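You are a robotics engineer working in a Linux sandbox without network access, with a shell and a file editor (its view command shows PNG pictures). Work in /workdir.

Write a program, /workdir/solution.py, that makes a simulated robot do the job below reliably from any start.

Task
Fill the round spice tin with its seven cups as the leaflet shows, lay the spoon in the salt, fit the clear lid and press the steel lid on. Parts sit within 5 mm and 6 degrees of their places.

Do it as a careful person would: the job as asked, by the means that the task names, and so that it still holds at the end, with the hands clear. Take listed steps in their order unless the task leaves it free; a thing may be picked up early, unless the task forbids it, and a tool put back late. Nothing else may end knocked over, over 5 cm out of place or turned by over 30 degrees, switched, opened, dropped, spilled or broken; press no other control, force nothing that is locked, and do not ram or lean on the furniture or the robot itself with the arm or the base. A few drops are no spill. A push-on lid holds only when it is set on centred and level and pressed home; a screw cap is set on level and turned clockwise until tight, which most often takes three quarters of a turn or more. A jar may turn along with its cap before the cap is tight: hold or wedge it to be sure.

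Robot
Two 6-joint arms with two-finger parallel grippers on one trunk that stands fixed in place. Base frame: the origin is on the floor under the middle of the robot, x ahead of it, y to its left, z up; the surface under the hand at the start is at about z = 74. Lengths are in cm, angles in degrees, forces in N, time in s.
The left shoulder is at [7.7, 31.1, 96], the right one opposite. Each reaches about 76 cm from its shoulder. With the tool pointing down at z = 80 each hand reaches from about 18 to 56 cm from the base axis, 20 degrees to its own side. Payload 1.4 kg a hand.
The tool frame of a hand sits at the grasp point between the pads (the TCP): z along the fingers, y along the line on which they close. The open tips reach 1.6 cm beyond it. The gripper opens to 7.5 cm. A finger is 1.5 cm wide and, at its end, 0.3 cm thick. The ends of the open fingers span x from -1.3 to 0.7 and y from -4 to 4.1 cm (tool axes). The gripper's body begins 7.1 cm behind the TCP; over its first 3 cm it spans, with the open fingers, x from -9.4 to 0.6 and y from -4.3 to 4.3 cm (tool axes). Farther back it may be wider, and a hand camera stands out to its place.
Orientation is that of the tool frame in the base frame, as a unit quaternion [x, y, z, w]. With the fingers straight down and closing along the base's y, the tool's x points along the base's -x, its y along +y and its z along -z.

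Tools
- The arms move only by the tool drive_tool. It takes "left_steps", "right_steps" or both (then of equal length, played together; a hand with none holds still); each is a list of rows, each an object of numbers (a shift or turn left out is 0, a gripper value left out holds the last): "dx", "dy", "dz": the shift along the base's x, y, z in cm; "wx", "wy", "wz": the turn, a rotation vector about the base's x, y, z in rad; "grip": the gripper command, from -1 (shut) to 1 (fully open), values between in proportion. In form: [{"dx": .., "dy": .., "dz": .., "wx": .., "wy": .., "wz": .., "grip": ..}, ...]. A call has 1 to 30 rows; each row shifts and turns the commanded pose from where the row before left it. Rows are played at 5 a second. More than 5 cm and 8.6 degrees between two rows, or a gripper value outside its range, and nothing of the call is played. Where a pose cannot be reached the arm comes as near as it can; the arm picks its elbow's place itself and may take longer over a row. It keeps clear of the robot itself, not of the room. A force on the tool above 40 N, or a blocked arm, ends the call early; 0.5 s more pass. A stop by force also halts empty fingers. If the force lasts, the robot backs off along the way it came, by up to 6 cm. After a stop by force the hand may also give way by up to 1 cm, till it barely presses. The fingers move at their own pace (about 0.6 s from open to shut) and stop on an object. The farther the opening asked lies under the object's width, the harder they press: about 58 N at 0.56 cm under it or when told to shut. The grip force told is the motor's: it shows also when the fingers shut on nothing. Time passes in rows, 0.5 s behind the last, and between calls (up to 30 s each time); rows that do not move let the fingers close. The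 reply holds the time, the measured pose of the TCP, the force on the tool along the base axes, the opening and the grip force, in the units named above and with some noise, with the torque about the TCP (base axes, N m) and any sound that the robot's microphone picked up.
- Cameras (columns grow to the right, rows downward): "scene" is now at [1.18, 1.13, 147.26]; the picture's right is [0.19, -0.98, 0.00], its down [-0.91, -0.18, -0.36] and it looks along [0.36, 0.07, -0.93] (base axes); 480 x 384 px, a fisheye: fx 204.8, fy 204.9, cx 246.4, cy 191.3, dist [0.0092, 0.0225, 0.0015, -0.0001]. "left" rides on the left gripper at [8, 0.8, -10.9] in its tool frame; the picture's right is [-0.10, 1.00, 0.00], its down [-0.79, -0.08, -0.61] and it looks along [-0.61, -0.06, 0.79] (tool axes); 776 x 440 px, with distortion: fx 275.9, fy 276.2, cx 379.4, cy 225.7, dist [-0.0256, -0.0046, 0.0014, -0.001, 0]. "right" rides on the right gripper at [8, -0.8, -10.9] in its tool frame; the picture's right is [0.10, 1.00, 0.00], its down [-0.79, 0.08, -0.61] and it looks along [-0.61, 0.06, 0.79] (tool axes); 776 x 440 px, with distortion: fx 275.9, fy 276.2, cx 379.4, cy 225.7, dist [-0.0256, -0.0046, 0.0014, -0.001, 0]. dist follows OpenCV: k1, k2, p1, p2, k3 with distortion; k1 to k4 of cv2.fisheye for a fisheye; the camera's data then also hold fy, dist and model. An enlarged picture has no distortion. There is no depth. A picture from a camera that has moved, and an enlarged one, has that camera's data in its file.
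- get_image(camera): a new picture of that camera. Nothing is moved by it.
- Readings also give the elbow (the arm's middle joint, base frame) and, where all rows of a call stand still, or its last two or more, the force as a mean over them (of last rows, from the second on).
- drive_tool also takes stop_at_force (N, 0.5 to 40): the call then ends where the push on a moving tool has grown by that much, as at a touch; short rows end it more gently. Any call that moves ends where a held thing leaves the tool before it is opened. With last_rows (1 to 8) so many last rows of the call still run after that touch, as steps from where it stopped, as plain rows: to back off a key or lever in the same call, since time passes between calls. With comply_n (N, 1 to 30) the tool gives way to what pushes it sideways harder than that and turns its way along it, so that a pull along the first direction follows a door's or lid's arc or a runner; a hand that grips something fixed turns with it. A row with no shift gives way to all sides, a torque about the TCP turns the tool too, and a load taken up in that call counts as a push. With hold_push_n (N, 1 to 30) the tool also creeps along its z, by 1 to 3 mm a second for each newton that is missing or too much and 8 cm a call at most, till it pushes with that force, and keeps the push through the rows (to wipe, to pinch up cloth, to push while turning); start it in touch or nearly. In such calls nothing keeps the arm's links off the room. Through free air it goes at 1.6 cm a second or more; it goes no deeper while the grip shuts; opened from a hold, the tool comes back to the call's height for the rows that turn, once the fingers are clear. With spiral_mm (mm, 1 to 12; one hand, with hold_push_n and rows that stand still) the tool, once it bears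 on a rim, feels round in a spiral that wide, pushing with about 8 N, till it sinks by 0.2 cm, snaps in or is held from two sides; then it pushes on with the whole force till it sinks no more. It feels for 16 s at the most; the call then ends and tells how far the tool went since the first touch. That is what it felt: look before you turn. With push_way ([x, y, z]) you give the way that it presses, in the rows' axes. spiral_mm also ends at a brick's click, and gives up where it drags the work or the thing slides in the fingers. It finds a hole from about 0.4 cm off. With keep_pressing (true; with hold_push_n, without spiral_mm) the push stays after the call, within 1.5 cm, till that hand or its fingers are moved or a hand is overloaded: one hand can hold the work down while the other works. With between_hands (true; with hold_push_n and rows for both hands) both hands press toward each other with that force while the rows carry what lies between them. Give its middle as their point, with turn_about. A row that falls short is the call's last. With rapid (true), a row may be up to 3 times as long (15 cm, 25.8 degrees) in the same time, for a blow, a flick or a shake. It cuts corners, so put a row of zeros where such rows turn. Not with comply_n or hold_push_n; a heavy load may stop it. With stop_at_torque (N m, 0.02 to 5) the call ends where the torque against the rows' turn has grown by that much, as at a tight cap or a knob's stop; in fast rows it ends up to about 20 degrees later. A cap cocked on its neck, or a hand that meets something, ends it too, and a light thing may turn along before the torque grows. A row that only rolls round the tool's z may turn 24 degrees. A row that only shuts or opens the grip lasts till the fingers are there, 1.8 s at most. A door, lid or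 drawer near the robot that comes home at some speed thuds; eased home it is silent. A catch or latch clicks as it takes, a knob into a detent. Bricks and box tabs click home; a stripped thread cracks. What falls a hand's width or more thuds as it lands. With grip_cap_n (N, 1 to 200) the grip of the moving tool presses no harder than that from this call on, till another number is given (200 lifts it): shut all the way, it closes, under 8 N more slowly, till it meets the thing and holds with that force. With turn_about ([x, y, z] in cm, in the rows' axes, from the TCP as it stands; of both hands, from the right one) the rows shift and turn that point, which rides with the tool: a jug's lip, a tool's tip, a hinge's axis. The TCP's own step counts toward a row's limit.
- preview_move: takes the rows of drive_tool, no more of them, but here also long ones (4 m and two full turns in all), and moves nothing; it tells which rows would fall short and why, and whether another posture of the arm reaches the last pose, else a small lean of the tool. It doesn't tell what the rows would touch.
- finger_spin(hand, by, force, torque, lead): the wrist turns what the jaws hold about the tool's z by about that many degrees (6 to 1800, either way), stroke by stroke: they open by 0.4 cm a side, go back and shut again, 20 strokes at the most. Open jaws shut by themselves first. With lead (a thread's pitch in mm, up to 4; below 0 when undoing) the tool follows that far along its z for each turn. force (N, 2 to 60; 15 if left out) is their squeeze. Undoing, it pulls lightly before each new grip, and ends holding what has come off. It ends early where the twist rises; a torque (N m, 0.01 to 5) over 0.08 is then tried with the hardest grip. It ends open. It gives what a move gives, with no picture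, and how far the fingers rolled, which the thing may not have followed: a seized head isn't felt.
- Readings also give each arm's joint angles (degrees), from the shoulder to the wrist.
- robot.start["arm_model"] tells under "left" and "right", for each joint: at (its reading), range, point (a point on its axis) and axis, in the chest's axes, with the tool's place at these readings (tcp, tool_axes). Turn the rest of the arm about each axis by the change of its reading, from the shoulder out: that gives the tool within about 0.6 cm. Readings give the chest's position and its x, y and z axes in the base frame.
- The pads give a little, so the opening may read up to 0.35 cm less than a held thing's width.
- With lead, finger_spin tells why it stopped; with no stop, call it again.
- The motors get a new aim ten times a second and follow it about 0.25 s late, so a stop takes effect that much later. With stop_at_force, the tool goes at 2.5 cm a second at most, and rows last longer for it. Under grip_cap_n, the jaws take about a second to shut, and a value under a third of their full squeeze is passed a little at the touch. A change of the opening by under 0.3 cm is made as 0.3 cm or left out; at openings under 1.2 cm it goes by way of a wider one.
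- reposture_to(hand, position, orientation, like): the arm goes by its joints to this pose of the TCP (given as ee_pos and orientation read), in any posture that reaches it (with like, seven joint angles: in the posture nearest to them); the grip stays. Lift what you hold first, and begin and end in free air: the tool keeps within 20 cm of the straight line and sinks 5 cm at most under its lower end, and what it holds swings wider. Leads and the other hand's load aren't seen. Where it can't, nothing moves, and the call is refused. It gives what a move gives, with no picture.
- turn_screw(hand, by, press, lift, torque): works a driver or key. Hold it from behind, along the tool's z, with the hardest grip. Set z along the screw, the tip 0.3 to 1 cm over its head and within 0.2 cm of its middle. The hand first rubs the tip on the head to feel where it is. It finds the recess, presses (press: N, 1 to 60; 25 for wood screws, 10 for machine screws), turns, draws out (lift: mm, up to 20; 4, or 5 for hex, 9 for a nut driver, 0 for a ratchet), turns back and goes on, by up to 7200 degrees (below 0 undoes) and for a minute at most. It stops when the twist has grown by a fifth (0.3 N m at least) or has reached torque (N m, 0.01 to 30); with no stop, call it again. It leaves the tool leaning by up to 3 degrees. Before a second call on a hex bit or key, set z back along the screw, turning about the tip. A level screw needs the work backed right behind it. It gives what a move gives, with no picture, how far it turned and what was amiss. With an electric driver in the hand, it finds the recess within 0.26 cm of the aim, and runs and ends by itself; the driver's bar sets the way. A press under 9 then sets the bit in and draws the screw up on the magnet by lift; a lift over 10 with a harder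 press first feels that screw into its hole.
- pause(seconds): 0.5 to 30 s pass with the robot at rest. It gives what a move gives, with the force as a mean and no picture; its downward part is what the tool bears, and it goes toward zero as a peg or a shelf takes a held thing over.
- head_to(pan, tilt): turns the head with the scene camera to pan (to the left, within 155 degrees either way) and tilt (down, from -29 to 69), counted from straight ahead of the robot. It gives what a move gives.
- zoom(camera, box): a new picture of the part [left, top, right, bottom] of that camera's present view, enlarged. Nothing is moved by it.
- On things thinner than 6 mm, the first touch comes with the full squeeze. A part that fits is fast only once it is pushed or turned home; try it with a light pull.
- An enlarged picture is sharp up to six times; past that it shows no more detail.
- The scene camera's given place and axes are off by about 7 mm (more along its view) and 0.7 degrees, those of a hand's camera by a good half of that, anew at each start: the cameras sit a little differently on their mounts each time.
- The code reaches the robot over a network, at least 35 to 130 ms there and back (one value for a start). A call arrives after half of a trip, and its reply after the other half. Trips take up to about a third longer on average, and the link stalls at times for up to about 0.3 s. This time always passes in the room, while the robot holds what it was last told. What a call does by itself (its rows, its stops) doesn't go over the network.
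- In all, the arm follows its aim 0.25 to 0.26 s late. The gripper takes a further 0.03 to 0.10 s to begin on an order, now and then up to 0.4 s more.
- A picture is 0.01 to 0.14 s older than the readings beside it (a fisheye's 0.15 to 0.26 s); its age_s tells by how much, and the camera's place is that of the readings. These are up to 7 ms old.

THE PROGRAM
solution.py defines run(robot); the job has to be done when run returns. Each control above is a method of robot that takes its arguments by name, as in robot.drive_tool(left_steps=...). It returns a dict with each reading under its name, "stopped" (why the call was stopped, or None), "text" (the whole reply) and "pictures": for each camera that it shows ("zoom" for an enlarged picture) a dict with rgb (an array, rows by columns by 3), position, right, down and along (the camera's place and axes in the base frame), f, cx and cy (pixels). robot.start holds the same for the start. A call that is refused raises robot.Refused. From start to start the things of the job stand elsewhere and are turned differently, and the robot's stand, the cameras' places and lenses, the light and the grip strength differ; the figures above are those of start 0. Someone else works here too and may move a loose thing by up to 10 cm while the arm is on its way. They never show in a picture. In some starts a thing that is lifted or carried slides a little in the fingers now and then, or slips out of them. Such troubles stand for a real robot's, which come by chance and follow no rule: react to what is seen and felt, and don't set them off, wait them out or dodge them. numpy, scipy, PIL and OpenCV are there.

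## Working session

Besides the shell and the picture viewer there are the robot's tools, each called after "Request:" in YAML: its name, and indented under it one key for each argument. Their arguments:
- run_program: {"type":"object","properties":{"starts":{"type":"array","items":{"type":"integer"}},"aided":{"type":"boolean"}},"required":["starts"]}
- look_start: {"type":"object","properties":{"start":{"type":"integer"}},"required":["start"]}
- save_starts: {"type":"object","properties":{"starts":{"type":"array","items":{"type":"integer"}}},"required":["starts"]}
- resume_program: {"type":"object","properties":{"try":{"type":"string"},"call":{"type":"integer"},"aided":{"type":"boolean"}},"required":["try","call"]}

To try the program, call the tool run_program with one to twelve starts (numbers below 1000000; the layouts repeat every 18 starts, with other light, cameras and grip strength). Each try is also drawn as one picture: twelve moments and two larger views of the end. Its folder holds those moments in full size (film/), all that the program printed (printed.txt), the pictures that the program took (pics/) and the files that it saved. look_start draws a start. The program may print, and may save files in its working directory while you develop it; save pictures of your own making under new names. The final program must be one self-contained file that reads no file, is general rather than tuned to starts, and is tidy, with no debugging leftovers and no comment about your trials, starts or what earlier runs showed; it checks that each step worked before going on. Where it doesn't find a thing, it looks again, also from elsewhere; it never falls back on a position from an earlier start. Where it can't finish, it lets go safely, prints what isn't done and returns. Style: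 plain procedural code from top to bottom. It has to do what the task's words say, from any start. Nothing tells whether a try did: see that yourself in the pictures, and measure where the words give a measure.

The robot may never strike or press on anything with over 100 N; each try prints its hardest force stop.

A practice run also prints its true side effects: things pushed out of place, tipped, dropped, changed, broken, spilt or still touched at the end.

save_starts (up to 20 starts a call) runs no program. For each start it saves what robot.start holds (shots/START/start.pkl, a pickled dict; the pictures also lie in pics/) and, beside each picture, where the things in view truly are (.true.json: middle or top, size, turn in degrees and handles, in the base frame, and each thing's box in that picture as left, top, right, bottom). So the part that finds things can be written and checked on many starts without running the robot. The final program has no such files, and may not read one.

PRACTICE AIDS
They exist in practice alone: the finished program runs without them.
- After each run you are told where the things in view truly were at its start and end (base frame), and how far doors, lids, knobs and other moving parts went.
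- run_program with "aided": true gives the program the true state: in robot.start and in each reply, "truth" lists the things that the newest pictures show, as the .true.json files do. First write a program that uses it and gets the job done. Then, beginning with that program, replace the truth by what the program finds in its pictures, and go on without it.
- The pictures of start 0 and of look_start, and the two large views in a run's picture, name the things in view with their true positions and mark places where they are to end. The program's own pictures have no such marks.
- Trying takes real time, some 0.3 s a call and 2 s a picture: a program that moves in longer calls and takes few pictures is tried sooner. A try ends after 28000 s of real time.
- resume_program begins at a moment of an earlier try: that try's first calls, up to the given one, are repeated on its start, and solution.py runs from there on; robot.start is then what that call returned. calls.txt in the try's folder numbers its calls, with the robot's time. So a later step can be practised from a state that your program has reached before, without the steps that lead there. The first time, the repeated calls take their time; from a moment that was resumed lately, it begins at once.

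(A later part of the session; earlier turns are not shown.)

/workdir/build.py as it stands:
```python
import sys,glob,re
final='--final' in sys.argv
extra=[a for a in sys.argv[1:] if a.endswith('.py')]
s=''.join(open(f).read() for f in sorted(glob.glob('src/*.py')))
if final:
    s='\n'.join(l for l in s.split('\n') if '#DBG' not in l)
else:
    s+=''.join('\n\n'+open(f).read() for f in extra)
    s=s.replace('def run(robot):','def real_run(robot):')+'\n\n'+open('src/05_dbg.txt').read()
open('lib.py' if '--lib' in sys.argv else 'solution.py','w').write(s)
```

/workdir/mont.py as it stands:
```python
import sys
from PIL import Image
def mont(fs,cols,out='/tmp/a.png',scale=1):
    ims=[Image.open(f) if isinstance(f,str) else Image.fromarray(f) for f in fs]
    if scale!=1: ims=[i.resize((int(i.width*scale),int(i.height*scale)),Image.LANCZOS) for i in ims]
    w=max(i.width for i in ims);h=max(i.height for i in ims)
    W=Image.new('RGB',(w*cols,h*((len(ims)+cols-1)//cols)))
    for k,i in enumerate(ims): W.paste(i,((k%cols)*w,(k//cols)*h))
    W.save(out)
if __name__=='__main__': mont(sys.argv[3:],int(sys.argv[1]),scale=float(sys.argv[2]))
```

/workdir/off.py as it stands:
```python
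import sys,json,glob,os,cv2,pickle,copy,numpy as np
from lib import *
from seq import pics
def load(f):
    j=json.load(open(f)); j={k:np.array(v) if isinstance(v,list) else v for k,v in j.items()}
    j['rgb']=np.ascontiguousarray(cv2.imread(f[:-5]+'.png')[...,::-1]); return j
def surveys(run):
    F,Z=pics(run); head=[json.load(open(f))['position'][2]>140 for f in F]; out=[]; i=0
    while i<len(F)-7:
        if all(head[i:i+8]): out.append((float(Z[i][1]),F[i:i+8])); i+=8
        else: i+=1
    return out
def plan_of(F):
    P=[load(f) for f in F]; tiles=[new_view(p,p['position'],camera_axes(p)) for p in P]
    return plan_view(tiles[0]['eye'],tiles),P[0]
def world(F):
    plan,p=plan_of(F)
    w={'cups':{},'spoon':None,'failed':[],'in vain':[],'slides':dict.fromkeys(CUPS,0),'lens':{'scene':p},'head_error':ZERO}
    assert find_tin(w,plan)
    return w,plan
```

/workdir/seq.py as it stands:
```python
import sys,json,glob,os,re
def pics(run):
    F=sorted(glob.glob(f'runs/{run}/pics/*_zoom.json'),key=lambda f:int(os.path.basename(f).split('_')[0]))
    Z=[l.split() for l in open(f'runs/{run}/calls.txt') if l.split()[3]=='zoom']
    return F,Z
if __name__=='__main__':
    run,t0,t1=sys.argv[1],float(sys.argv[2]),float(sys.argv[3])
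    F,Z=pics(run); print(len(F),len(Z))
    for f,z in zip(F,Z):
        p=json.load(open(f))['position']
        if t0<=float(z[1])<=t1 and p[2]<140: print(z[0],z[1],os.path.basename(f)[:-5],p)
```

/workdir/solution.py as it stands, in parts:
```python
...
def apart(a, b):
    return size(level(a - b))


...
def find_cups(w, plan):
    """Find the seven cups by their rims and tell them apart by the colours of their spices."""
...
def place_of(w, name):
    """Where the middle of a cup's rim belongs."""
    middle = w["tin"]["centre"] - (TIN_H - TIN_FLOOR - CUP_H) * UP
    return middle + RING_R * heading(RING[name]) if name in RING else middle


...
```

```bash
cd /workdir; grep -E "fallen\?|study|STOPPED|====" runs/091_start90181/log.txt | cut -c1-170 | head -12; rm -rf old/src_v24; cp -r src old/src_v24; python3 build.py --final && python3 undef.py && awk 'length>120' solution.py; grep -nE "dbg|truth|trial|pickle|open\(|cheat|VIEWS" solution.py; python3 -c "import solution"; cp solution.py old/final_v10.py; md5sum solution.py; diff old/final_v9.py solution.py
```

```text
 724.1 v1   fallen? 5 0.67 [47.45 -6.82 81.32] -0.27 True 42.05
 756.3 v3   study above right 0.60 0.76 [47.23 -6.76 81.38] [0.64 0.21 0.73] -5.84
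 756.3 v3   ==== None right pitch 55 yaw 0 w 5.4 [-0.29  0.    1.08] room 0.60 [47.45 -6.82 81.32] 53 -> [48.95  8.09 78.8 ] 40 STOP
 811.1 v9   ==== fennel cup right pitch 15 yaw 0 w 4.0 [-0.02  0.    0.92] room 0.60 [45.63 -7.37 78.3 ] -50 -> [45.53 -6.95 78.3 ] -50 TIN
 886.6 v18  ==== cumin cup right pitch 30 yaw 0 w 5.4 [0.   0.   0.82] room 0.32 [49.34  8.71 78.8 ] 40 -> [ 51.26 -16.88  78.6 ] -70 TIN
 973.5 v37  ==== coriander cup left pitch 15 yaw 0 w 5.4 [0.22 0.   0.73] room 0.60 [49.88 20.8  78.8 ] -10 -> [35.94 -5.41 78.  ] -45 STOP
1044.8 v44  ==== coriander cup right pitch 5 yaw 0 w 5.4 [0.02 0.   0.7 ] room 0.32 [35.34 -6.   78.  ] -10 -> [ 45.53 -16.87  78.6 ] 50 TIN
1135.9 v63  ==== mustard cup left pitch 20 yaw 0 w 5.4 [0.14 0.   0.75] room 0.60 [56.8  29.48 78.8 ] 0 -> [35.93 -5.42 78.  ] -50 STOP
1205.9 v70  ==== mustard cup right pitch 15 yaw 0 w 5.4 [-0.13  0.    0.73] room 0.43 [35.63 -6.09 78.  ] -5 -> [ 42.65 -11.9   79.4 ] 0 TIN
undefined set()
unused ['run']
f2f5004d329e6f2281b56d0857141e7c  solution.py
1452,1453c1452,1454
<     """Rims, other than those seen before, over the places where cups stood that no longer show clearly."""
<     places = [cup["centre"] + 0.9 * CUP_H * UP for cup in before.values()
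---
>     """Rims, other than those seen before, over the places where cups stood that no longer show clearly:
>     of a cup that rests on such a cup, or that leans steeply with its bottom sunk into it."""
>     places = [cup["centre"] for cup in before.values()
1455c1456
<     rims = [fit_thing(plan, new_thing("cup", top), (1.3, 1.3, 0.1, 32, 32, 0))
---
>     rims = [fit_thing(plan, new_thing("cup", top + 0.9 * CUP_H * UP), (1.3, 1.3, 0.1, 32, 32, 0))
1456a1458,1460
>     steep = [new_thing("cup", place + 1.5 * UP + 2.3 * lean, swing(UP, lean))
>              for place in places for lean in unit(UP + 0.8 * heading(np.arange(0, 360, 45)))]
>     rims += [fit_thing(plan, guess, (1.2, 1.2, 0.3, 18, 18, 0)) for guess in steep]
```

Request:
run_program:
  starts: [90182,90183,90184,90185,90186,90187,90188,90189,90190,90191,90192,90193]

```text
start 90182: the program ran to its end; ended at 1434 s after 1081 calls; force stops 0; side effects: none; picture: runs/092_start90182/film.png
truly, at the start (base frame, cm): round spice tin middle [53.5, -2.0, 77.4], turned -90.0 degrees; salt cup middle [50.0, 17.5, 76.8], turned -90.0 degrees; turmeric cup middle [41.0, 26.5, 76.8], turned -90.0 degrees; chilli cup middle [59.0, 35.5, 76.8], turned -90.0 degrees; fennel cup middle [59.0, 17.5, 76.8], turned -90.0 degrees; mustard cup middle [52.9, 43.3, 76.0], turned -12.0 degrees; coriander cup middle [41.3, 40.3, 76.8], turned -9.0 degrees; cumin cup middle [63.4, 27.3, 76.8], turned -18.0 degrees; little spice spoon middle [39.7, 12.4, 75.0], turned 157.0 degrees; clear inner lid middle [39.8, -49.3, 75.5], turned 8.0 degrees; spice tin lid middle [54.7, -24.9, 76.1], turned 91.0 degrees; square beech board middle [50.0, 26.5, 74.4], turned -90.0 degrees; grey drying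 mat middle [50.1, -33.4, 74.2], turned -89.0 degrees
truly, at the end (base frame, cm): round spice tin middle [53.7, -1.9, 77.4], turned -90.0 degrees; salt cup middle [53.6, -1.8, 76.3], turned -106.0 degrees; turmeric cup middle [59.5, -2.0, 76.3], turned -147.0 degrees; fennel cup middle [50.8, 2.9, 76.3], turned -134.0 degrees; mustard cup middle [47.9, -1.9, 76.3], turned -29.0 degrees; coriander cup middle [50.7, -6.6, 76.3], turned -55.0 degrees; cumin cup middle [56.3, -6.8, 76.3], turned -70.0 degrees; little spice spoon middle [53.7, -1.7, 76.9], turned -90.0 degrees; clear inner lid middle [53.8, -1.9, 79.3], turned 39.0 degrees; spice tin lid middle [53.7, -1.9, 81.4], turned 116.0 degrees
Done.

start 90183: the program ran to its end; ended at 1033 s after 863 calls; force stops 0; side effects: none; picture: runs/092_start90183/film.png
truly, at the start (base frame, cm): round spice tin middle [43.5, -2.0, 77.4], turned -90.0 degrees; salt cup middle [40.0, 17.5, 76.8], turned -90.0 degrees; turmeric cup middle [29.5, 27.7, 76.8], turned 2.0 degrees; chilli cup middle [58.4, 36.9, 76.0], turned -141.0 degrees; fennel cup middle [49.0, 17.5, 76.8], turned -90.0 degrees; mustard cup middle [37.0, 41.7, 76.5], turned 172.0 degrees; coriander cup middle [27.7, 42.9, 76.4], turned -69.0 degrees; cumin cup middle [58.4, 24.2, 76.0], turned 138.0 degrees; little spice spoon middle [34.4, 17.5, 75.2], turned -90.0 degrees; clear inner lid middle [37.0, -46.0, 75.5], turned 67.0 degrees; spice tin lid middle [42.9, -24.3, 76.1], turned 86.0 degrees; grey drying mat middle [37.6, -32.5, 74.2], turned -94.0 degrees; square beech board middle [40.0, 26.5, 74.4], turned -90.0 degrees
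truly, at the end (base frame, cm): round spice tin middle [43.5, -2.0, 77.4], turned -90.0 degrees; salt cup middle [43.8, -2.1, 76.3], turned -111.0 degrees; turmeric cup middle [49.3, -1.9, 76.3], turned -76.0 degrees; chilli cup middle [46.4, 2.9, 76.3], turned -106.0 degrees; fennel cup middle [40.7, 2.9, 76.3], turned -135.0 degrees; mustard cup middle [37.9, -2.1, 76.3], turned 146.0 degrees; coriander cup middle [40.8, -6.9, 76.3], turned -50.0 degrees; cumin cup middle [46.4, -7.0, 76.3], turned 68.0 degrees; little spice spoon middle [43.5, -2.0, 76.9], turned -91.0 degrees; clear inner lid middle [43.6, -1.9, 79.3], turned 123.0 degrees; spice tin lid middle [43.5, -2.0, 81.4], turned 116.0 degrees; grey drying mat middle [37.6, -32.5, 74.2], turned -94.0 degrees; square beech board middle [40.0, 26.5, 74.4], turned -90.0 degrees
Done.

start 90184: the program ran to its end; ended at 1067 s after 854 calls; force stops 0; side effects: none; picture: runs/092_start90184/film.png
truly, at the start (base frame, cm): round spice tin middle [43.5, -7.0, 77.4], turned -90.0 degrees; salt cup middle [25.2, 21.7, 76.6], turned 74.0 degrees; turmeric cup middle [49.9, 37.2, 76.5], turned -21.0 degrees; chilli cup middle [56.2, 28.6, 76.4], turned -114.0 degrees; fennel cup middle [49.0, 12.5, 76.8], turned -90.0 degrees; mustard cup middle [30.2, 32.1, 76.8], turned -147.0 degrees; coriander cup middle [38.8, 21.2, 76.8], turned 44.0 degrees; cumin cup middle [57.4, 14.9, 76.0], turned -79.0 degrees; little spice spoon middle [30.2, 6.4, 75.0], turned -117.0 degrees; clear inner lid middle [30.8, -51.6, 75.5], turned 17.0 degrees; spice tin lid middle [44.8, -28.9, 76.1], turned 94.0 degrees; square beech board middle [40.0, 21.5, 74.4], turned -90.0 degrees; grey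 drying mat middle [40.7, -37.8, 74.2], turned -86.0 degrees; spice tin leaflet middle [73.7, -8.1, 87.3], turned -90.0 degrees
truly, at the end (base frame, cm): round spice tin middle [43.5, -7.0, 77.4], turned -90.0 degrees; salt cup middle [43.6, -7.0, 76.3], turned -42.0 degrees; turmeric cup middle [49.4, -6.9, 76.3], turned -43.0 degrees; chilli cup middle [46.3, -2.0, 76.3], turned -82.0 degrees; fennel cup middle [40.4, -2.1, 76.3], turned -130.0 degrees; mustard cup middle [37.9, -7.2, 76.3], turned 166.0 degrees; coriander cup middle [40.8, -12.0, 76.3], turned -10.0 degrees; cumin cup middle [46.5, -11.9, 76.3], turned -141.0 degrees; little spice spoon middle [43.6, -7.0, 76.9], turned -88.0 degrees; spice tin lid middle [43.5, -7.0, 81.4], turned 125.0 degrees; grey drying mat middle [40.7, -37.8, 74.2], turned -86.0 degrees
Done.

start 90185: the program ran to its end; ended at 1607 s after 1184 calls; force stops 0; side effects: none; picture: runs/092_start90185/film.png
truly, at the start (base frame, cm): round spice tin middle [51.3, -13.3, 77.4], turned -85.0 degrees; salt cup middle [39.3, 0.8, 76.5], turned 168.0 degrees; turmeric cup middle [38.3, 19.4, 76.8], turned 0.0 degrees; chilli cup middle [65.1, 26.8, 76.6], turned -36.0 degrees; fennel cup middle [59.0, 7.5, 76.8], turned -90.0 degrees; mustard cup middle [39.8, 29.1, 76.8], turned 52.0 degrees; coriander cup middle [49.7, 20.9, 76.8], turned 39.0 degrees; cumin cup middle [66.2, 16.0, 76.4], turned 127.0 degrees; little spice spoon middle [50.5, 9.7, 75.2], turned -30.0 degrees; clear inner lid middle [52.4, -57.7, 75.5], turned -178.0 degrees; spice tin lid middle [57.1, -37.8, 76.1], turned 81.0 degrees; square beech board middle [50.0, 16.5, 74.4], turned -90.0 degrees; grey drying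 mat middle [51.0, -45.4, 74.2], turned -99.0 degrees
truly, at the end (base frame, cm): round spice tin middle [51.4, -13.2, 77.4], turned -85.0 degrees; salt cup middle [51.4, -13.2, 76.3], turned 144.0 degrees; turmeric cup middle [57.3, -13.3, 76.3], turned -65.0 degrees; chilli cup middle [54.4, -8.1, 76.3], turned -63.0 degrees; fennel cup middle [48.6, -8.2, 76.3], turned -47.0 degrees; mustard cup middle [45.7, -13.2, 76.3], turned -3.0 degrees; coriander cup middle [48.6, -18.2, 76.3], turned 60.0 degrees; cumin cup middle [54.2, -18.2, 76.3], turned -163.0 degrees; little spice spoon middle [51.6, -13.4, 76.9], turned -91.0 degrees; clear inner lid middle [51.5, -13.2, 79.3], turned -128.0 degrees; spice tin lid middle [51.4, -13.2, 81.4], turned 111.0 degrees; grey drying mat middle [51.0, -45.4, 74.2], turned -99.0 degrees
Done.

start 90186: the program ran to its end; ended at 1462 s after 1099 calls; force stops 0; side effects: none; picture: runs/092_start90186/film.png
truly, at the start (base frame, cm): round spice tin middle [51.7, -24.2, 77.4], turned -88.0 degrees; salt cup middle [50.0, -2.5, 76.8], turned -90.0 degrees; turmeric cup middle [41.0, 6.5, 76.8], turned -90.0 degrees; chilli cup middle [68.3, 16.8, 76.0], turned -66.0 degrees; fennel cup middle [59.0, -2.5, 76.8], turned -90.0 degrees; mustard cup middle [58.5, 4.7, 76.8], turned -100.0 degrees; coriander cup middle [51.9, 12.9, 76.8], turned -103.0 degrees; cumin cup middle [68.9, 7.4, 76.0], turned 161.0 degrees; little spice spoon middle [44.4, -8.1, 74.7], turned -1.0 degrees; clear inner lid middle [50.5, -69.1, 75.5], turned 147.0 degrees; spice tin lid middle [56.0, -46.8, 76.1], turned 178.0 degrees; square beech board middle [50.0, 6.5, 74.4], turned -90.0 degrees
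truly, at the end (base frame, cm): round spice tin middle [51.7, -24.2, 77.4], turned -88.0 degrees; salt cup middle [51.8, -24.2, 76.3], turned -115.0 degrees; turmeric cup middle [57.4, -24.2, 76.3], turned -152.0 degrees; fennel cup middle [48.9, -19.3, 76.3], turned -30.0 degrees; mustard cup middle [46.0, -24.3, 76.3], turned -139.0 degrees; coriander cup middle [48.8, -28.8, 76.3], turned -142.0 degrees; little spice spoon middle [51.7, -24.3, 76.9], turned -88.0 degrees; spice tin lid middle [51.7, -24.2, 81.4], turned -157.0 degrees; grey drying mat middle [52.6, -58.9, 74.2], turned -94.0 degrees
Done.

start 90187: the program ran to its end; ended at 1250 s after 1024 calls; force stops 0; side effects: none; picture: runs/092_start90187/film.png
truly, at the start (base frame, cm): round spice tin middle [50.5, -23.7, 77.4], turned -90.0 degrees; salt cup middle [49.9, -0.6, 76.8], turned -90.0 degrees; turmeric cup middle [38.6, 10.6, 76.8], turned -172.0 degrees; chilli cup middle [70.3, 12.7, 76.0], turned -151.0 degrees; fennel cup middle [63.2, 1.5, 76.8], turned -180.0 degrees; mustard cup middle [38.2, 21.0, 76.8], turned -169.0 degrees; coriander cup middle [50.4, 12.9, 76.8], turned -56.0 degrees; cumin cup middle [58.9, 8.4, 76.8], turned -90.0 degrees; little spice spoon middle [43.1, -4.7, 75.2], turned -128.0 degrees; clear inner lid middle [41.9, -71.8, 75.5], turned 173.0 degrees; spice tin lid middle [53.1, -49.2, 76.1], turned 21.0 degrees; square beech board middle [49.9, 8.4, 74.4], turned -90.0 degrees
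truly, at the end (base frame, cm): round spice tin middle [50.6, -23.7, 77.4], turned -90.0 degrees; salt cup middle [50.6, -23.7, 76.3], turned -120.0 degrees; turmeric cup middle [56.3, -23.6, 76.3], turned 117.0 degrees; fennel cup middle [47.8, -18.8, 76.3], turned 76.0 degrees; mustard cup middle [44.8, -23.8, 76.3], turned 81.0 degrees; coriander cup middle [47.8, -28.6, 76.3], turned 10.0 degrees; cumin cup middle [53.6, -28.7, 76.3], turned 126.0 degrees; little spice spoon middle [50.6, -23.8, 76.9], turned -89.0 degrees; spice tin lid middle [50.6, -23.7, 81.4], turned 52.0 degrees; grey drying mat middle [52.5, -56.7, 74.2], turned -92.0 degrees
A move was cut short: stopped in row 2 (left hand): the held thing left the tool; the commanded pose is now the measured one
Done.

start 90188: the program ran to its end; ended at 1090 s after 907 calls; force stops 0; side effects: none; picture: runs/092_start90188/film.png
truly, at the start (base frame, cm): round spice tin middle [42.0, -10.3, 77.4], turned -91.0 degrees; salt cup middle [40.0, 12.5, 76.8], turned -90.0 degrees; turmeric cup middle [28.5, 21.2, 76.8], turned 93.0 degrees; chilli cup middle [58.5, 21.7, 76.0], turned -122.0 degrees; fennel cup middle [49.0, 12.5, 76.8], turned -90.0 degrees; mustard cup middle [37.6, 22.9, 76.8], turned 61.0 degrees; coriander cup middle [46.5, 30.6, 76.8], turned -142.0 degrees; cumin cup middle [49.0, 21.5, 76.8], turned -90.0 degrees; little spice spoon middle [30.2, 11.2, 75.2], turned -76.0 degrees; clear inner lid middle [30.6, -53.3, 75.5], turned 88.0 degrees; spice tin lid middle [46.0, -32.2, 76.1], turned 92.0 degrees; square beech board middle [40.0, 21.5, 74.4], turned -90.0 degrees; grey drying mat middle [41.4, -40.9, 74.2], turned -88.0 degrees
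truly, at the end (base frame, cm): round spice tin middle [42.1, -10.2, 77.4], turned -91.0 degrees; salt cup middle [42.1, -10.3, 76.3], turned -115.0 degrees; turmeric cup middle [47.8, -10.3, 76.3], turned 170.0 degrees; chilli cup middle [45.1, -5.1, 76.3], turned -133.0 degrees; fennel cup middle [39.4, -5.2, 76.3], turned -130.0 degrees; mustard cup middle [36.3, -10.2, 76.3], turned 70.0 degrees; coriander cup middle [39.2, -15.1, 76.3], turned 68.0 degrees; cumin cup middle [45.0, -15.2, 76.3], turned -147.0 degrees; little spice spoon middle [42.2, -10.3, 76.9], turned -90.0 degrees; clear inner lid middle [42.0, -10.1, 79.3], turned -124.0 degrees; spice tin lid middle [42.1, -10.2, 81.4], turned 32.0 degrees; grey drying mat middle [41.4, -40.9, 74.2], turned -88.0 degrees
Done.

start 90189: the program ran to its end; ended at 1326 s after 997 calls; force stops 0; side effects: none; picture: runs/092_start90189/film.png
truly, at the start (base frame, cm): round spice tin middle [48.5, -7.0, 77.4], turned -90.0 degrees; salt cup middle [40.9, 6.8, 76.7], turned -108.0 degrees; turmeric cup middle [36.0, 21.5, 76.8], turned -90.0 degrees; chilli cup middle [54.2, 27.2, 76.8], turned -143.0 degrees; fennel cup middle [61.6, 14.0, 76.3], turned 88.0 degrees; mustard cup middle [33.2, 37.5, 76.4], turned -119.0 degrees; coriander cup middle [51.1, 37.5, 76.4], turned 55.0 degrees; cumin cup middle [64.9, 25.6, 76.0], turned -87.0 degrees; little spice spoon middle [31.0, 15.2, 74.9], turned 48.0 degrees; clear inner lid middle [40.9, -55.5, 75.5], turned -106.0 degrees; spice tin lid middle [43.2, -30.8, 76.1], turned -147.0 degrees; square beech board middle [45.0, 21.5, 74.4], turned -90.0 degrees; grey drying mat middle [44.9, -38.2, 74.2], turned -90.0 degrees
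truly, at the end (base frame, cm): round spice tin middle [48.5, -7.0, 77.4], turned -90.0 degrees; salt cup middle [48.5, -7.0, 76.3], turned 152.0 degrees; turmeric cup middle [54.3, -7.0, 76.3], turned -163.0 degrees; chilli cup middle [51.5, -2.0, 76.3], turned -161.0 degrees; fennel cup middle [45.8, -1.9, 76.3], turned 124.0 degrees; mustard cup middle [42.8, -7.0, 76.3], turned 129.0 degrees; coriander cup middle [45.7, -12.0, 76.3], turned 13.0 degrees; cumin cup middle [51.4, -12.0, 76.3], turned -64.0 degrees; little spice spoon middle [48.7, -6.9, 76.9], turned -90.0 degrees; clear inner lid middle [48.5, -6.9, 79.3], turned -38.0 degrees; spice tin lid middle [48.5, -7.0, 81.4], turned -122.0 degrees; grey drying mat middle [44.9, -38.2, 74.2], turned -90.0 degrees
Done.

start 90190: the program ran to its end; ended at 1382 s after 1004 calls; force stops 0; side effects: none; picture: runs/092_start90190/film.png
truly, at the start (base frame, cm): round spice tin middle [35.4, -14.4, 77.4], turned -83.0 degrees; salt cup middle [32.6, 1.7, 76.6], turned -6.0 degrees; turmeric cup middle [23.1, 15.4, 76.8], turned 154.0 degrees; chilli cup middle [44.0, 25.5, 76.8], turned -90.0 degrees; fennel cup middle [44.0, 7.5, 76.8], turned -90.0 degrees; mustard cup middle [25.4, 29.8, 76.8], turned -132.0 degrees; coriander cup middle [34.1, 23.0, 76.8], turned 94.0 degrees; cumin cup middle [44.0, 16.5, 76.8], turned -90.0 degrees; little spice spoon middle [20.1, 3.9, 75.0], turned 152.0 degrees; clear inner lid middle [28.7, -58.4, 75.5], turned 85.0 degrees; spice tin lid middle [41.6, -40.2, 76.1], turned 82.0 degrees; square beech board middle [35.0, 16.5, 74.4], turned -90.0 degrees; grey drying mat middle [35.7, -47.9, 74.2], turned -98.0 degrees; spice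 tin leaflet middle [69.3, -15.4, 87.3], turned -96.0 degrees
truly, at the end (base frame, cm): round spice tin middle [35.4, -14.4, 77.4], turned -83.0 degrees; salt cup middle [35.5, -14.3, 76.3], turned -108.0 degrees; turmeric cup middle [41.2, -14.3, 76.3], turned -1.0 degrees; chilli cup middle [38.2, -9.3, 76.3], turned -49.0 degrees; fennel cup middle [32.5, -9.6, 76.3], turned -15.0 degrees; mustard cup middle [29.8, -14.4, 76.3], turned -127.0 degrees; coriander cup middle [32.6, -19.3, 76.3], turned 133.0 degrees; cumin cup middle [38.3, -19.4, 76.3], turned -139.0 degrees; little spice spoon middle [35.5, -14.5, 76.9], turned -89.0 degrees; clear inner lid middle [35.5, -14.4, 79.3], turned 167.0 degrees; spice tin lid middle [35.4, -14.4, 81.4], turned 117.0 degrees; grey drying mat middle [35.7, -47.9, 74.2], turned -98.0 degrees
Done.

start 90191: the program ran to its end; ended at 1019 s after 824 calls; force stops 0; side effects: none; picture: runs/092_start90191/film.png
truly, at the start (base frame, cm): round spice tin middle [42.2, -7.8, 77.4], turned -90.0 degrees; salt cup middle [45.1, 13.9, 76.8], turned 178.0 degrees; turmeric cup middle [30.4, 37.0, 76.5], turned 118.0 degrees; chilli cup middle [55.4, 28.9, 76.5], turned 22.0 degrees; fennel cup middle [59.2, 17.0, 76.0], turned -157.0 degrees; mustard cup middle [44.2, 38.4, 76.0], turned 91.0 degrees; coriander cup middle [31.3, 20.5, 76.8], turned -26.0 degrees; cumin cup middle [49.0, 21.5, 76.8], turned -90.0 degrees; little spice spoon middle [32.8, 11.5, 75.2], turned -128.0 degrees; clear inner lid middle [41.3, -52.6, 75.5], turned 168.0 degrees; spice tin lid middle [46.3, -30.6, 76.1], turned 93.0 degrees; square beech board middle [40.0, 21.5, 74.4], turned -90.0 degrees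; grey drying mat middle [42.0, -39.3, 74.2], turned -87.0 degrees; spice tin leaflet middle [71.9, -12.4, 87.3], turned -94.0 degrees
truly, at the end (base frame, cm): round spice tin middle [42.2, -7.8, 77.4], turned -90.0 degrees; salt cup middle [42.2, -7.8, 76.3], turned 153.0 degrees; turmeric cup middle [47.9, -7.9, 76.3], turned 26.0 degrees; mustard cup middle [36.6, -7.6, 76.3], turned 75.0 degrees; coriander cup middle [39.4, -12.8, 76.3], turned -98.0 degrees; cumin cup middle [45.1, -12.8, 76.3], turned -150.0 degrees; little spice spoon middle [42.2, -7.8, 76.9], turned -91.0 degrees; clear inner lid middle [42.2, -7.7, 79.3], turned 101.0 degrees; spice tin lid middle [42.2, -7.8, 81.4], turned 79.0 degrees; grey drying mat middle [42.0, -39.3, 74.2], turned -87.0 degrees
Done.

start 90192: the program ran to its end; ended at 1241 s after 875 calls; force stops 0; side effects: none; picture: runs/092_start90192/film.png
truly, at the start (base frame, cm): round spice tin middle [37.9, -24.8, 77.4], turned -89.0 degrees; salt cup middle [35.0, -2.5, 76.8], turned -90.0 degrees; turmeric cup middle [27.9, 5.0, 76.8], turned 104.0 degrees; chilli cup middle [44.0, 15.5, 76.8], turned -90.0 degrees; fennel cup middle [44.0, -2.5, 76.8], turned -90.0 degrees; mustard cup middle [27.4, 16.0, 76.8], turned -94.0 degrees; coriander cup middle [35.9, 22.4, 76.4], turned -13.0 degrees; cumin cup middle [48.7, 7.0, 76.8], turned -34.0 degrees; little spice spoon middle [21.7, -8.1, 74.5], turned 162.0 degrees; clear inner lid middle [36.4, -68.9, 75.5], turned -113.0 degrees; spice tin lid middle [42.0, -46.5, 76.1], turned 90.0 degrees; grey drying mat middle [37.2, -55.0, 74.2], turned -90.0 degrees; square beech board middle [35.0, 6.5, 74.4], turned -90.0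 degrees; spice tin leaflet middle [69.3, -25.3, 87.3], turned -83.0 degrees
truly, at the end (base frame, cm): round spice tin middle [37.9, -24.8, 77.4], turned -89.0 degrees; salt cup middle [38.1, -24.7, 76.3], turned -124.0 degrees; turmeric cup middle [43.6, -24.7, 76.3], turned 49.0 degrees; chilli cup middle [40.8, -19.9, 76.3], turned -95.0 degrees; fennel cup middle [35.1, -19.8, 76.3], turned -139.0 degrees; mustard cup middle [32.2, -24.8, 76.3], turned -158.0 degrees; coriander cup middle [35.1, -29.7, 76.3], turned -33.0 degrees; cumin cup middle [40.8, -29.9, 76.3], turned -150.0 degrees; little spice spoon middle [38.0, -24.7, 76.9], turned -89.0 degrees; spice tin lid middle [37.9, -24.8, 81.4], turned 120.0 degrees; grey drying mat middle [37.2, -55.0, 74.2], turned -90.0 degrees
Done.

start 90193: the program ran to its end; ended at 1457 s after 1075 calls; force stops 0; side effects: none; picture: runs/092_start90193/film.png
truly, at the start (base frame, cm): round spice tin middle [53.5, -12.0, 77.4], turned -90.0 degrees; salt cup middle [57.2, 10.1, 76.8], turned -67.0 degrees; turmeric cup middle [45.0, 15.7, 76.8], turned -109.0 degrees; chilli cup middle [58.7, 21.1, 76.8], turned 94.0 degrees; fennel cup middle [66.6, 14.3, 76.3], turned -4.0 degrees; mustard cup middle [38.7, 24.7, 76.8], turned 64.0 degrees; coriander cup middle [49.5, 32.7, 76.4], turned 10.0 degrees; cumin cup middle [69.8, 24.5, 76.0], turned -133.0 degrees; little spice spoon middle [41.0, 2.3, 74.8], turned 41.0 degrees; clear inner lid middle [41.5, -59.7, 75.5], turned -74.0 degrees; spice tin lid middle [54.0, -32.4, 76.1], turned -91.0 degrees; grey drying mat middle [52.2, -43.2, 74.2], turned -92.0 degrees
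truly, at the end (base frame, cm): round spice tin middle [53.5, -12.0, 77.4], turned -90.0 degrees; salt cup middle [53.7, -12.2, 76.3], turned -107.0 degrees; turmeric cup middle [59.3, -12.0, 76.3], turned -174.0 degrees; mustard cup middle [47.9, -12.0, 76.3], turned -12.0 degrees; coriander cup middle [50.7, -16.8, 76.3], turned -25.0 degrees; little spice spoon middle [53.8, -12.1, 76.9], turned -90.0 degrees; spice tin lid middle [53.5, -12.0, 81.4], turned -66.0 degrees
Done.
```

```bash
cd /workdir; md5sum solution.py old/final_v10.py runs/092_start90193/solution.py; python3 chk.py 092 '{"182":[53.7,-1.9],"183":[43.5,-2],"184":[43.5,-7],"185":[51.4,-13.2],"186":[51.7,-24.2],"187":[50.6,-23.7],"188":[42.1,-10.2],"189":[48.5,-7],"190":[35.4,-14.4],"191":[42.2,-7.8],"192":[37.9,-24.8],"193":[53.5,-12]}'; cp /tmp/a.png /tmp/last_tins.png; cat > t97.py <<'E'
from off import *
for d in sorted(glob.glob('runs/092_start*')):
    S=surveys(os.path.basename(d))
    w,plan=world(S[-2][1]); ok=find_cups(w,plan)
    print(d[-5:],ok,' '.join('%s %.2f'%(n[:3],apart(c['centre'],place_of(w,n))) for n,c in w['cups'].items()),flush=True)
print()
prev=None
for tm,F in surveys('092_start90187'):
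    try: w,plan=world(F)
    except AssertionError: continue
    find_cups(w,plan); now={n:c['centre'] for n,c in w['cups'].items()}
    if prev: print('%.0f'%tm,[(n,np.round(prev[n][:2]).tolist(),np.round(c[:2]).tolist()) for n,c in now.items() if n in prev and apart(c,prev[n])>1.5],len(now),flush=True)
    prev=now
E
timeout 400 python3 t97.py 2>&1 | grep -vE "standing|cups \["; md5sum solution.py
```

```text
f2f5004d329e6f2281b56d0857141e7c  solution.py
f2f5004d329e6f2281b56d0857141e7c  old/final_v10.py
f2f5004d329e6f2281b56d0857141e7c  runs/092_start90193/solution.py
90182 True sal 0.10 fen 0.21 chi 0.07 tur 0.20 cum 0.07 cor 0.11 mus 0.10
90183 True sal 0.17 fen 0.02 chi 0.06 tur 0.06 cum 0.11 cor 0.07 mus 0.10
90184 False sal 0.11 fen 0.24 chi 0.03 cum 0.08 cor 0.03 mus 0.16
90185 False sal 0.03 fen 0.16 cum 0.03 cor 0.04 mus 0.04
90186 True sal 0.21 fen 0.13 chi 0.20 tur 0.09 cum 0.24 cor 0.17 mus 0.25
90187 True sal 0.06 fen 0.19 chi 0.19 tur 0.03 cum 0.15 cor 0.11 mus 0.01
90188 True sal 0.08 fen 0.18 chi 0.24 tur 0.06 cum 0.04 cor 0.08 mus 0.11
90189 True sal 0.03 fen 0.21 chi 0.10 tur 0.12 cum 0.06 cor 0.06 mus 0.03
90190 True sal 0.12 fen 0.12 chi 0.05 tur 0.04 cum 0.08 cor 0.03 mus 0.07
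90191 True sal 0.03 fen 0.05 chi 0.01 tur 0.06 cum 0.07 cor 0.10 mus 0.10
90192 True sal 0.23 fen 0.09 chi 0.14 tur 0.01 cum 0.20 cor 0.08 mus 0.03
90193 True sal 0.25 fen 0.09 chi 0.15 tur 0.03 cum 0.05 cor 0.07 mus 0.08

105 [('salt', [49.0, -2.0], [50.0, -25.0])] 7
174 [('fennel', [63.0, 0.0], [36.0, -20.0])] 7
248 [('fennel', [36.0, -20.0], [47.0, -20.0])] 7
324 [('chilli', [70.0, 11.0], [36.0, -19.0])] 7
402 [('chilli', [36.0, -19.0], [53.0, -20.0])] 7
498 [('turmeric', [38.0, 10.0], [55.0, -25.0])] 7
568 [('cumin', [58.0, 7.0], [36.0, -27.0])] 7
653 [('cumin', [36.0, -27.0], [53.0, -30.0])] 7
722 [('coriander', [50.0, 12.0], [36.0, -27.0])] 7
796 [('coriander', [36.0, -27.0], [47.0, -30.0])] 7
846 [] 7
920 [('mustard', [38.0, 20.0], [36.0, -23.0])] 7
989 [('mustard', [36.0, -23.0], [44.0, -25.0])] 7
993 [] 7
1099 [] 7
1103 [] 7
1175 [] 5
f2f5004d329e6f2281b56d0857141e7c  solution.py
```

View /tmp/last_tins.png

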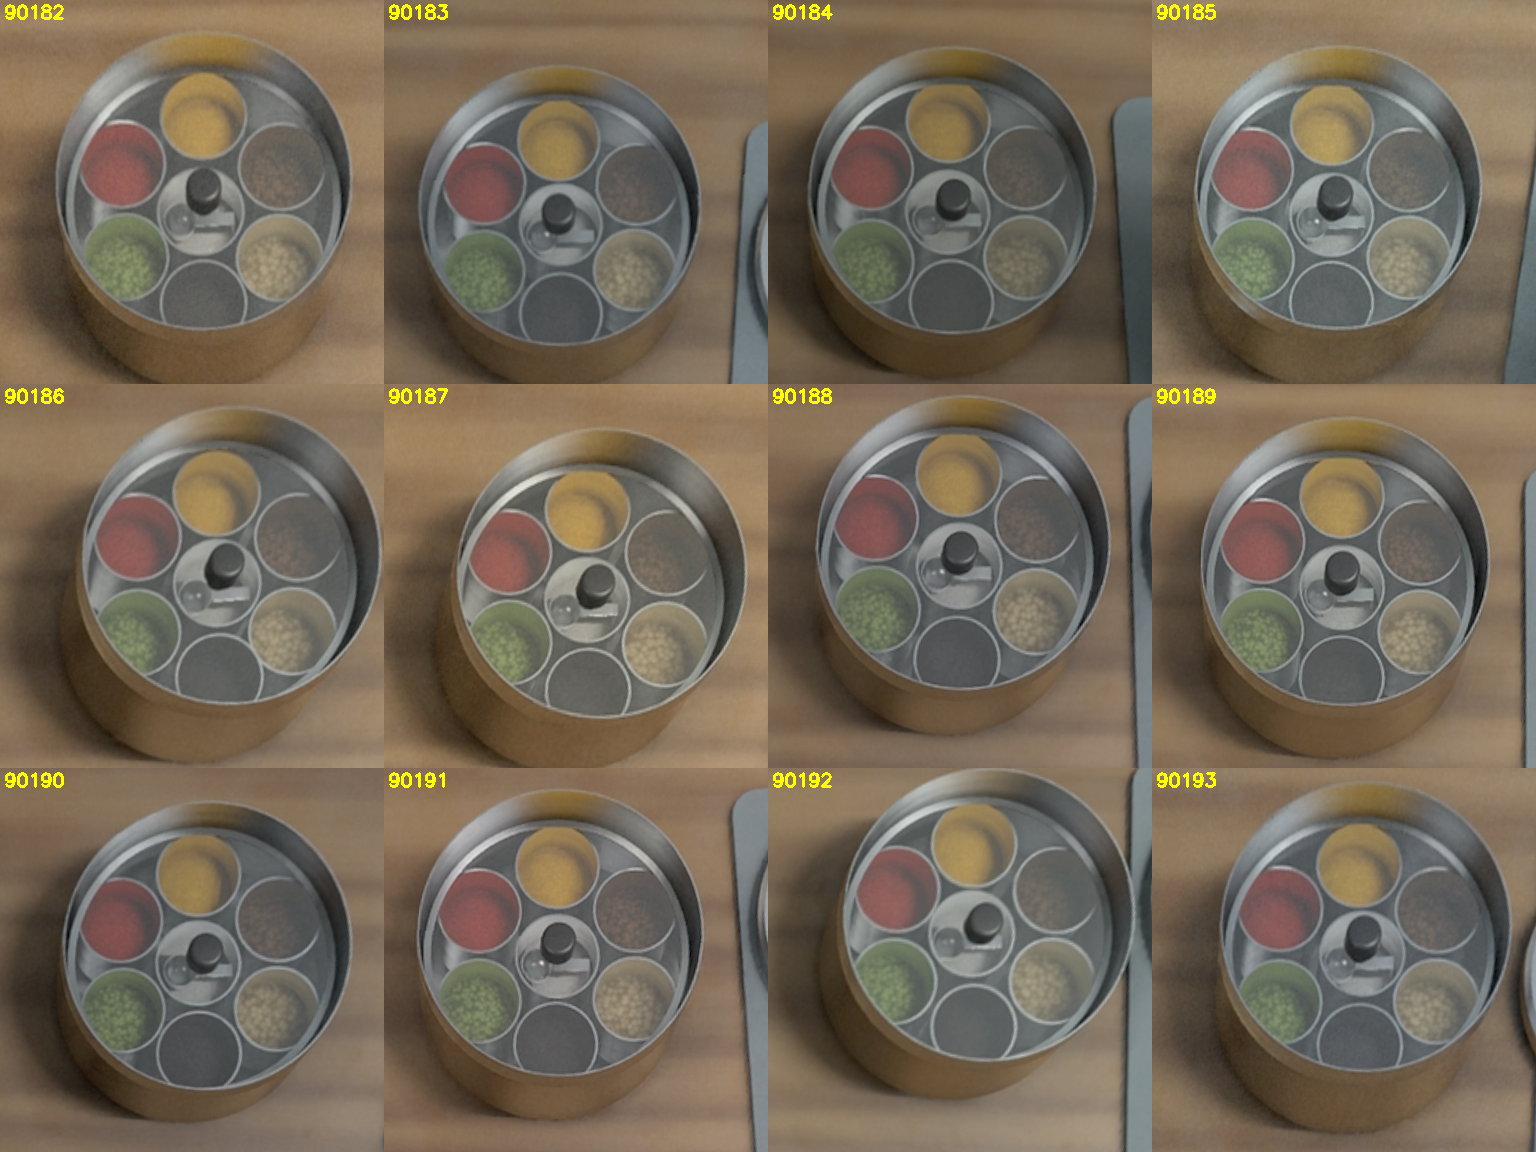

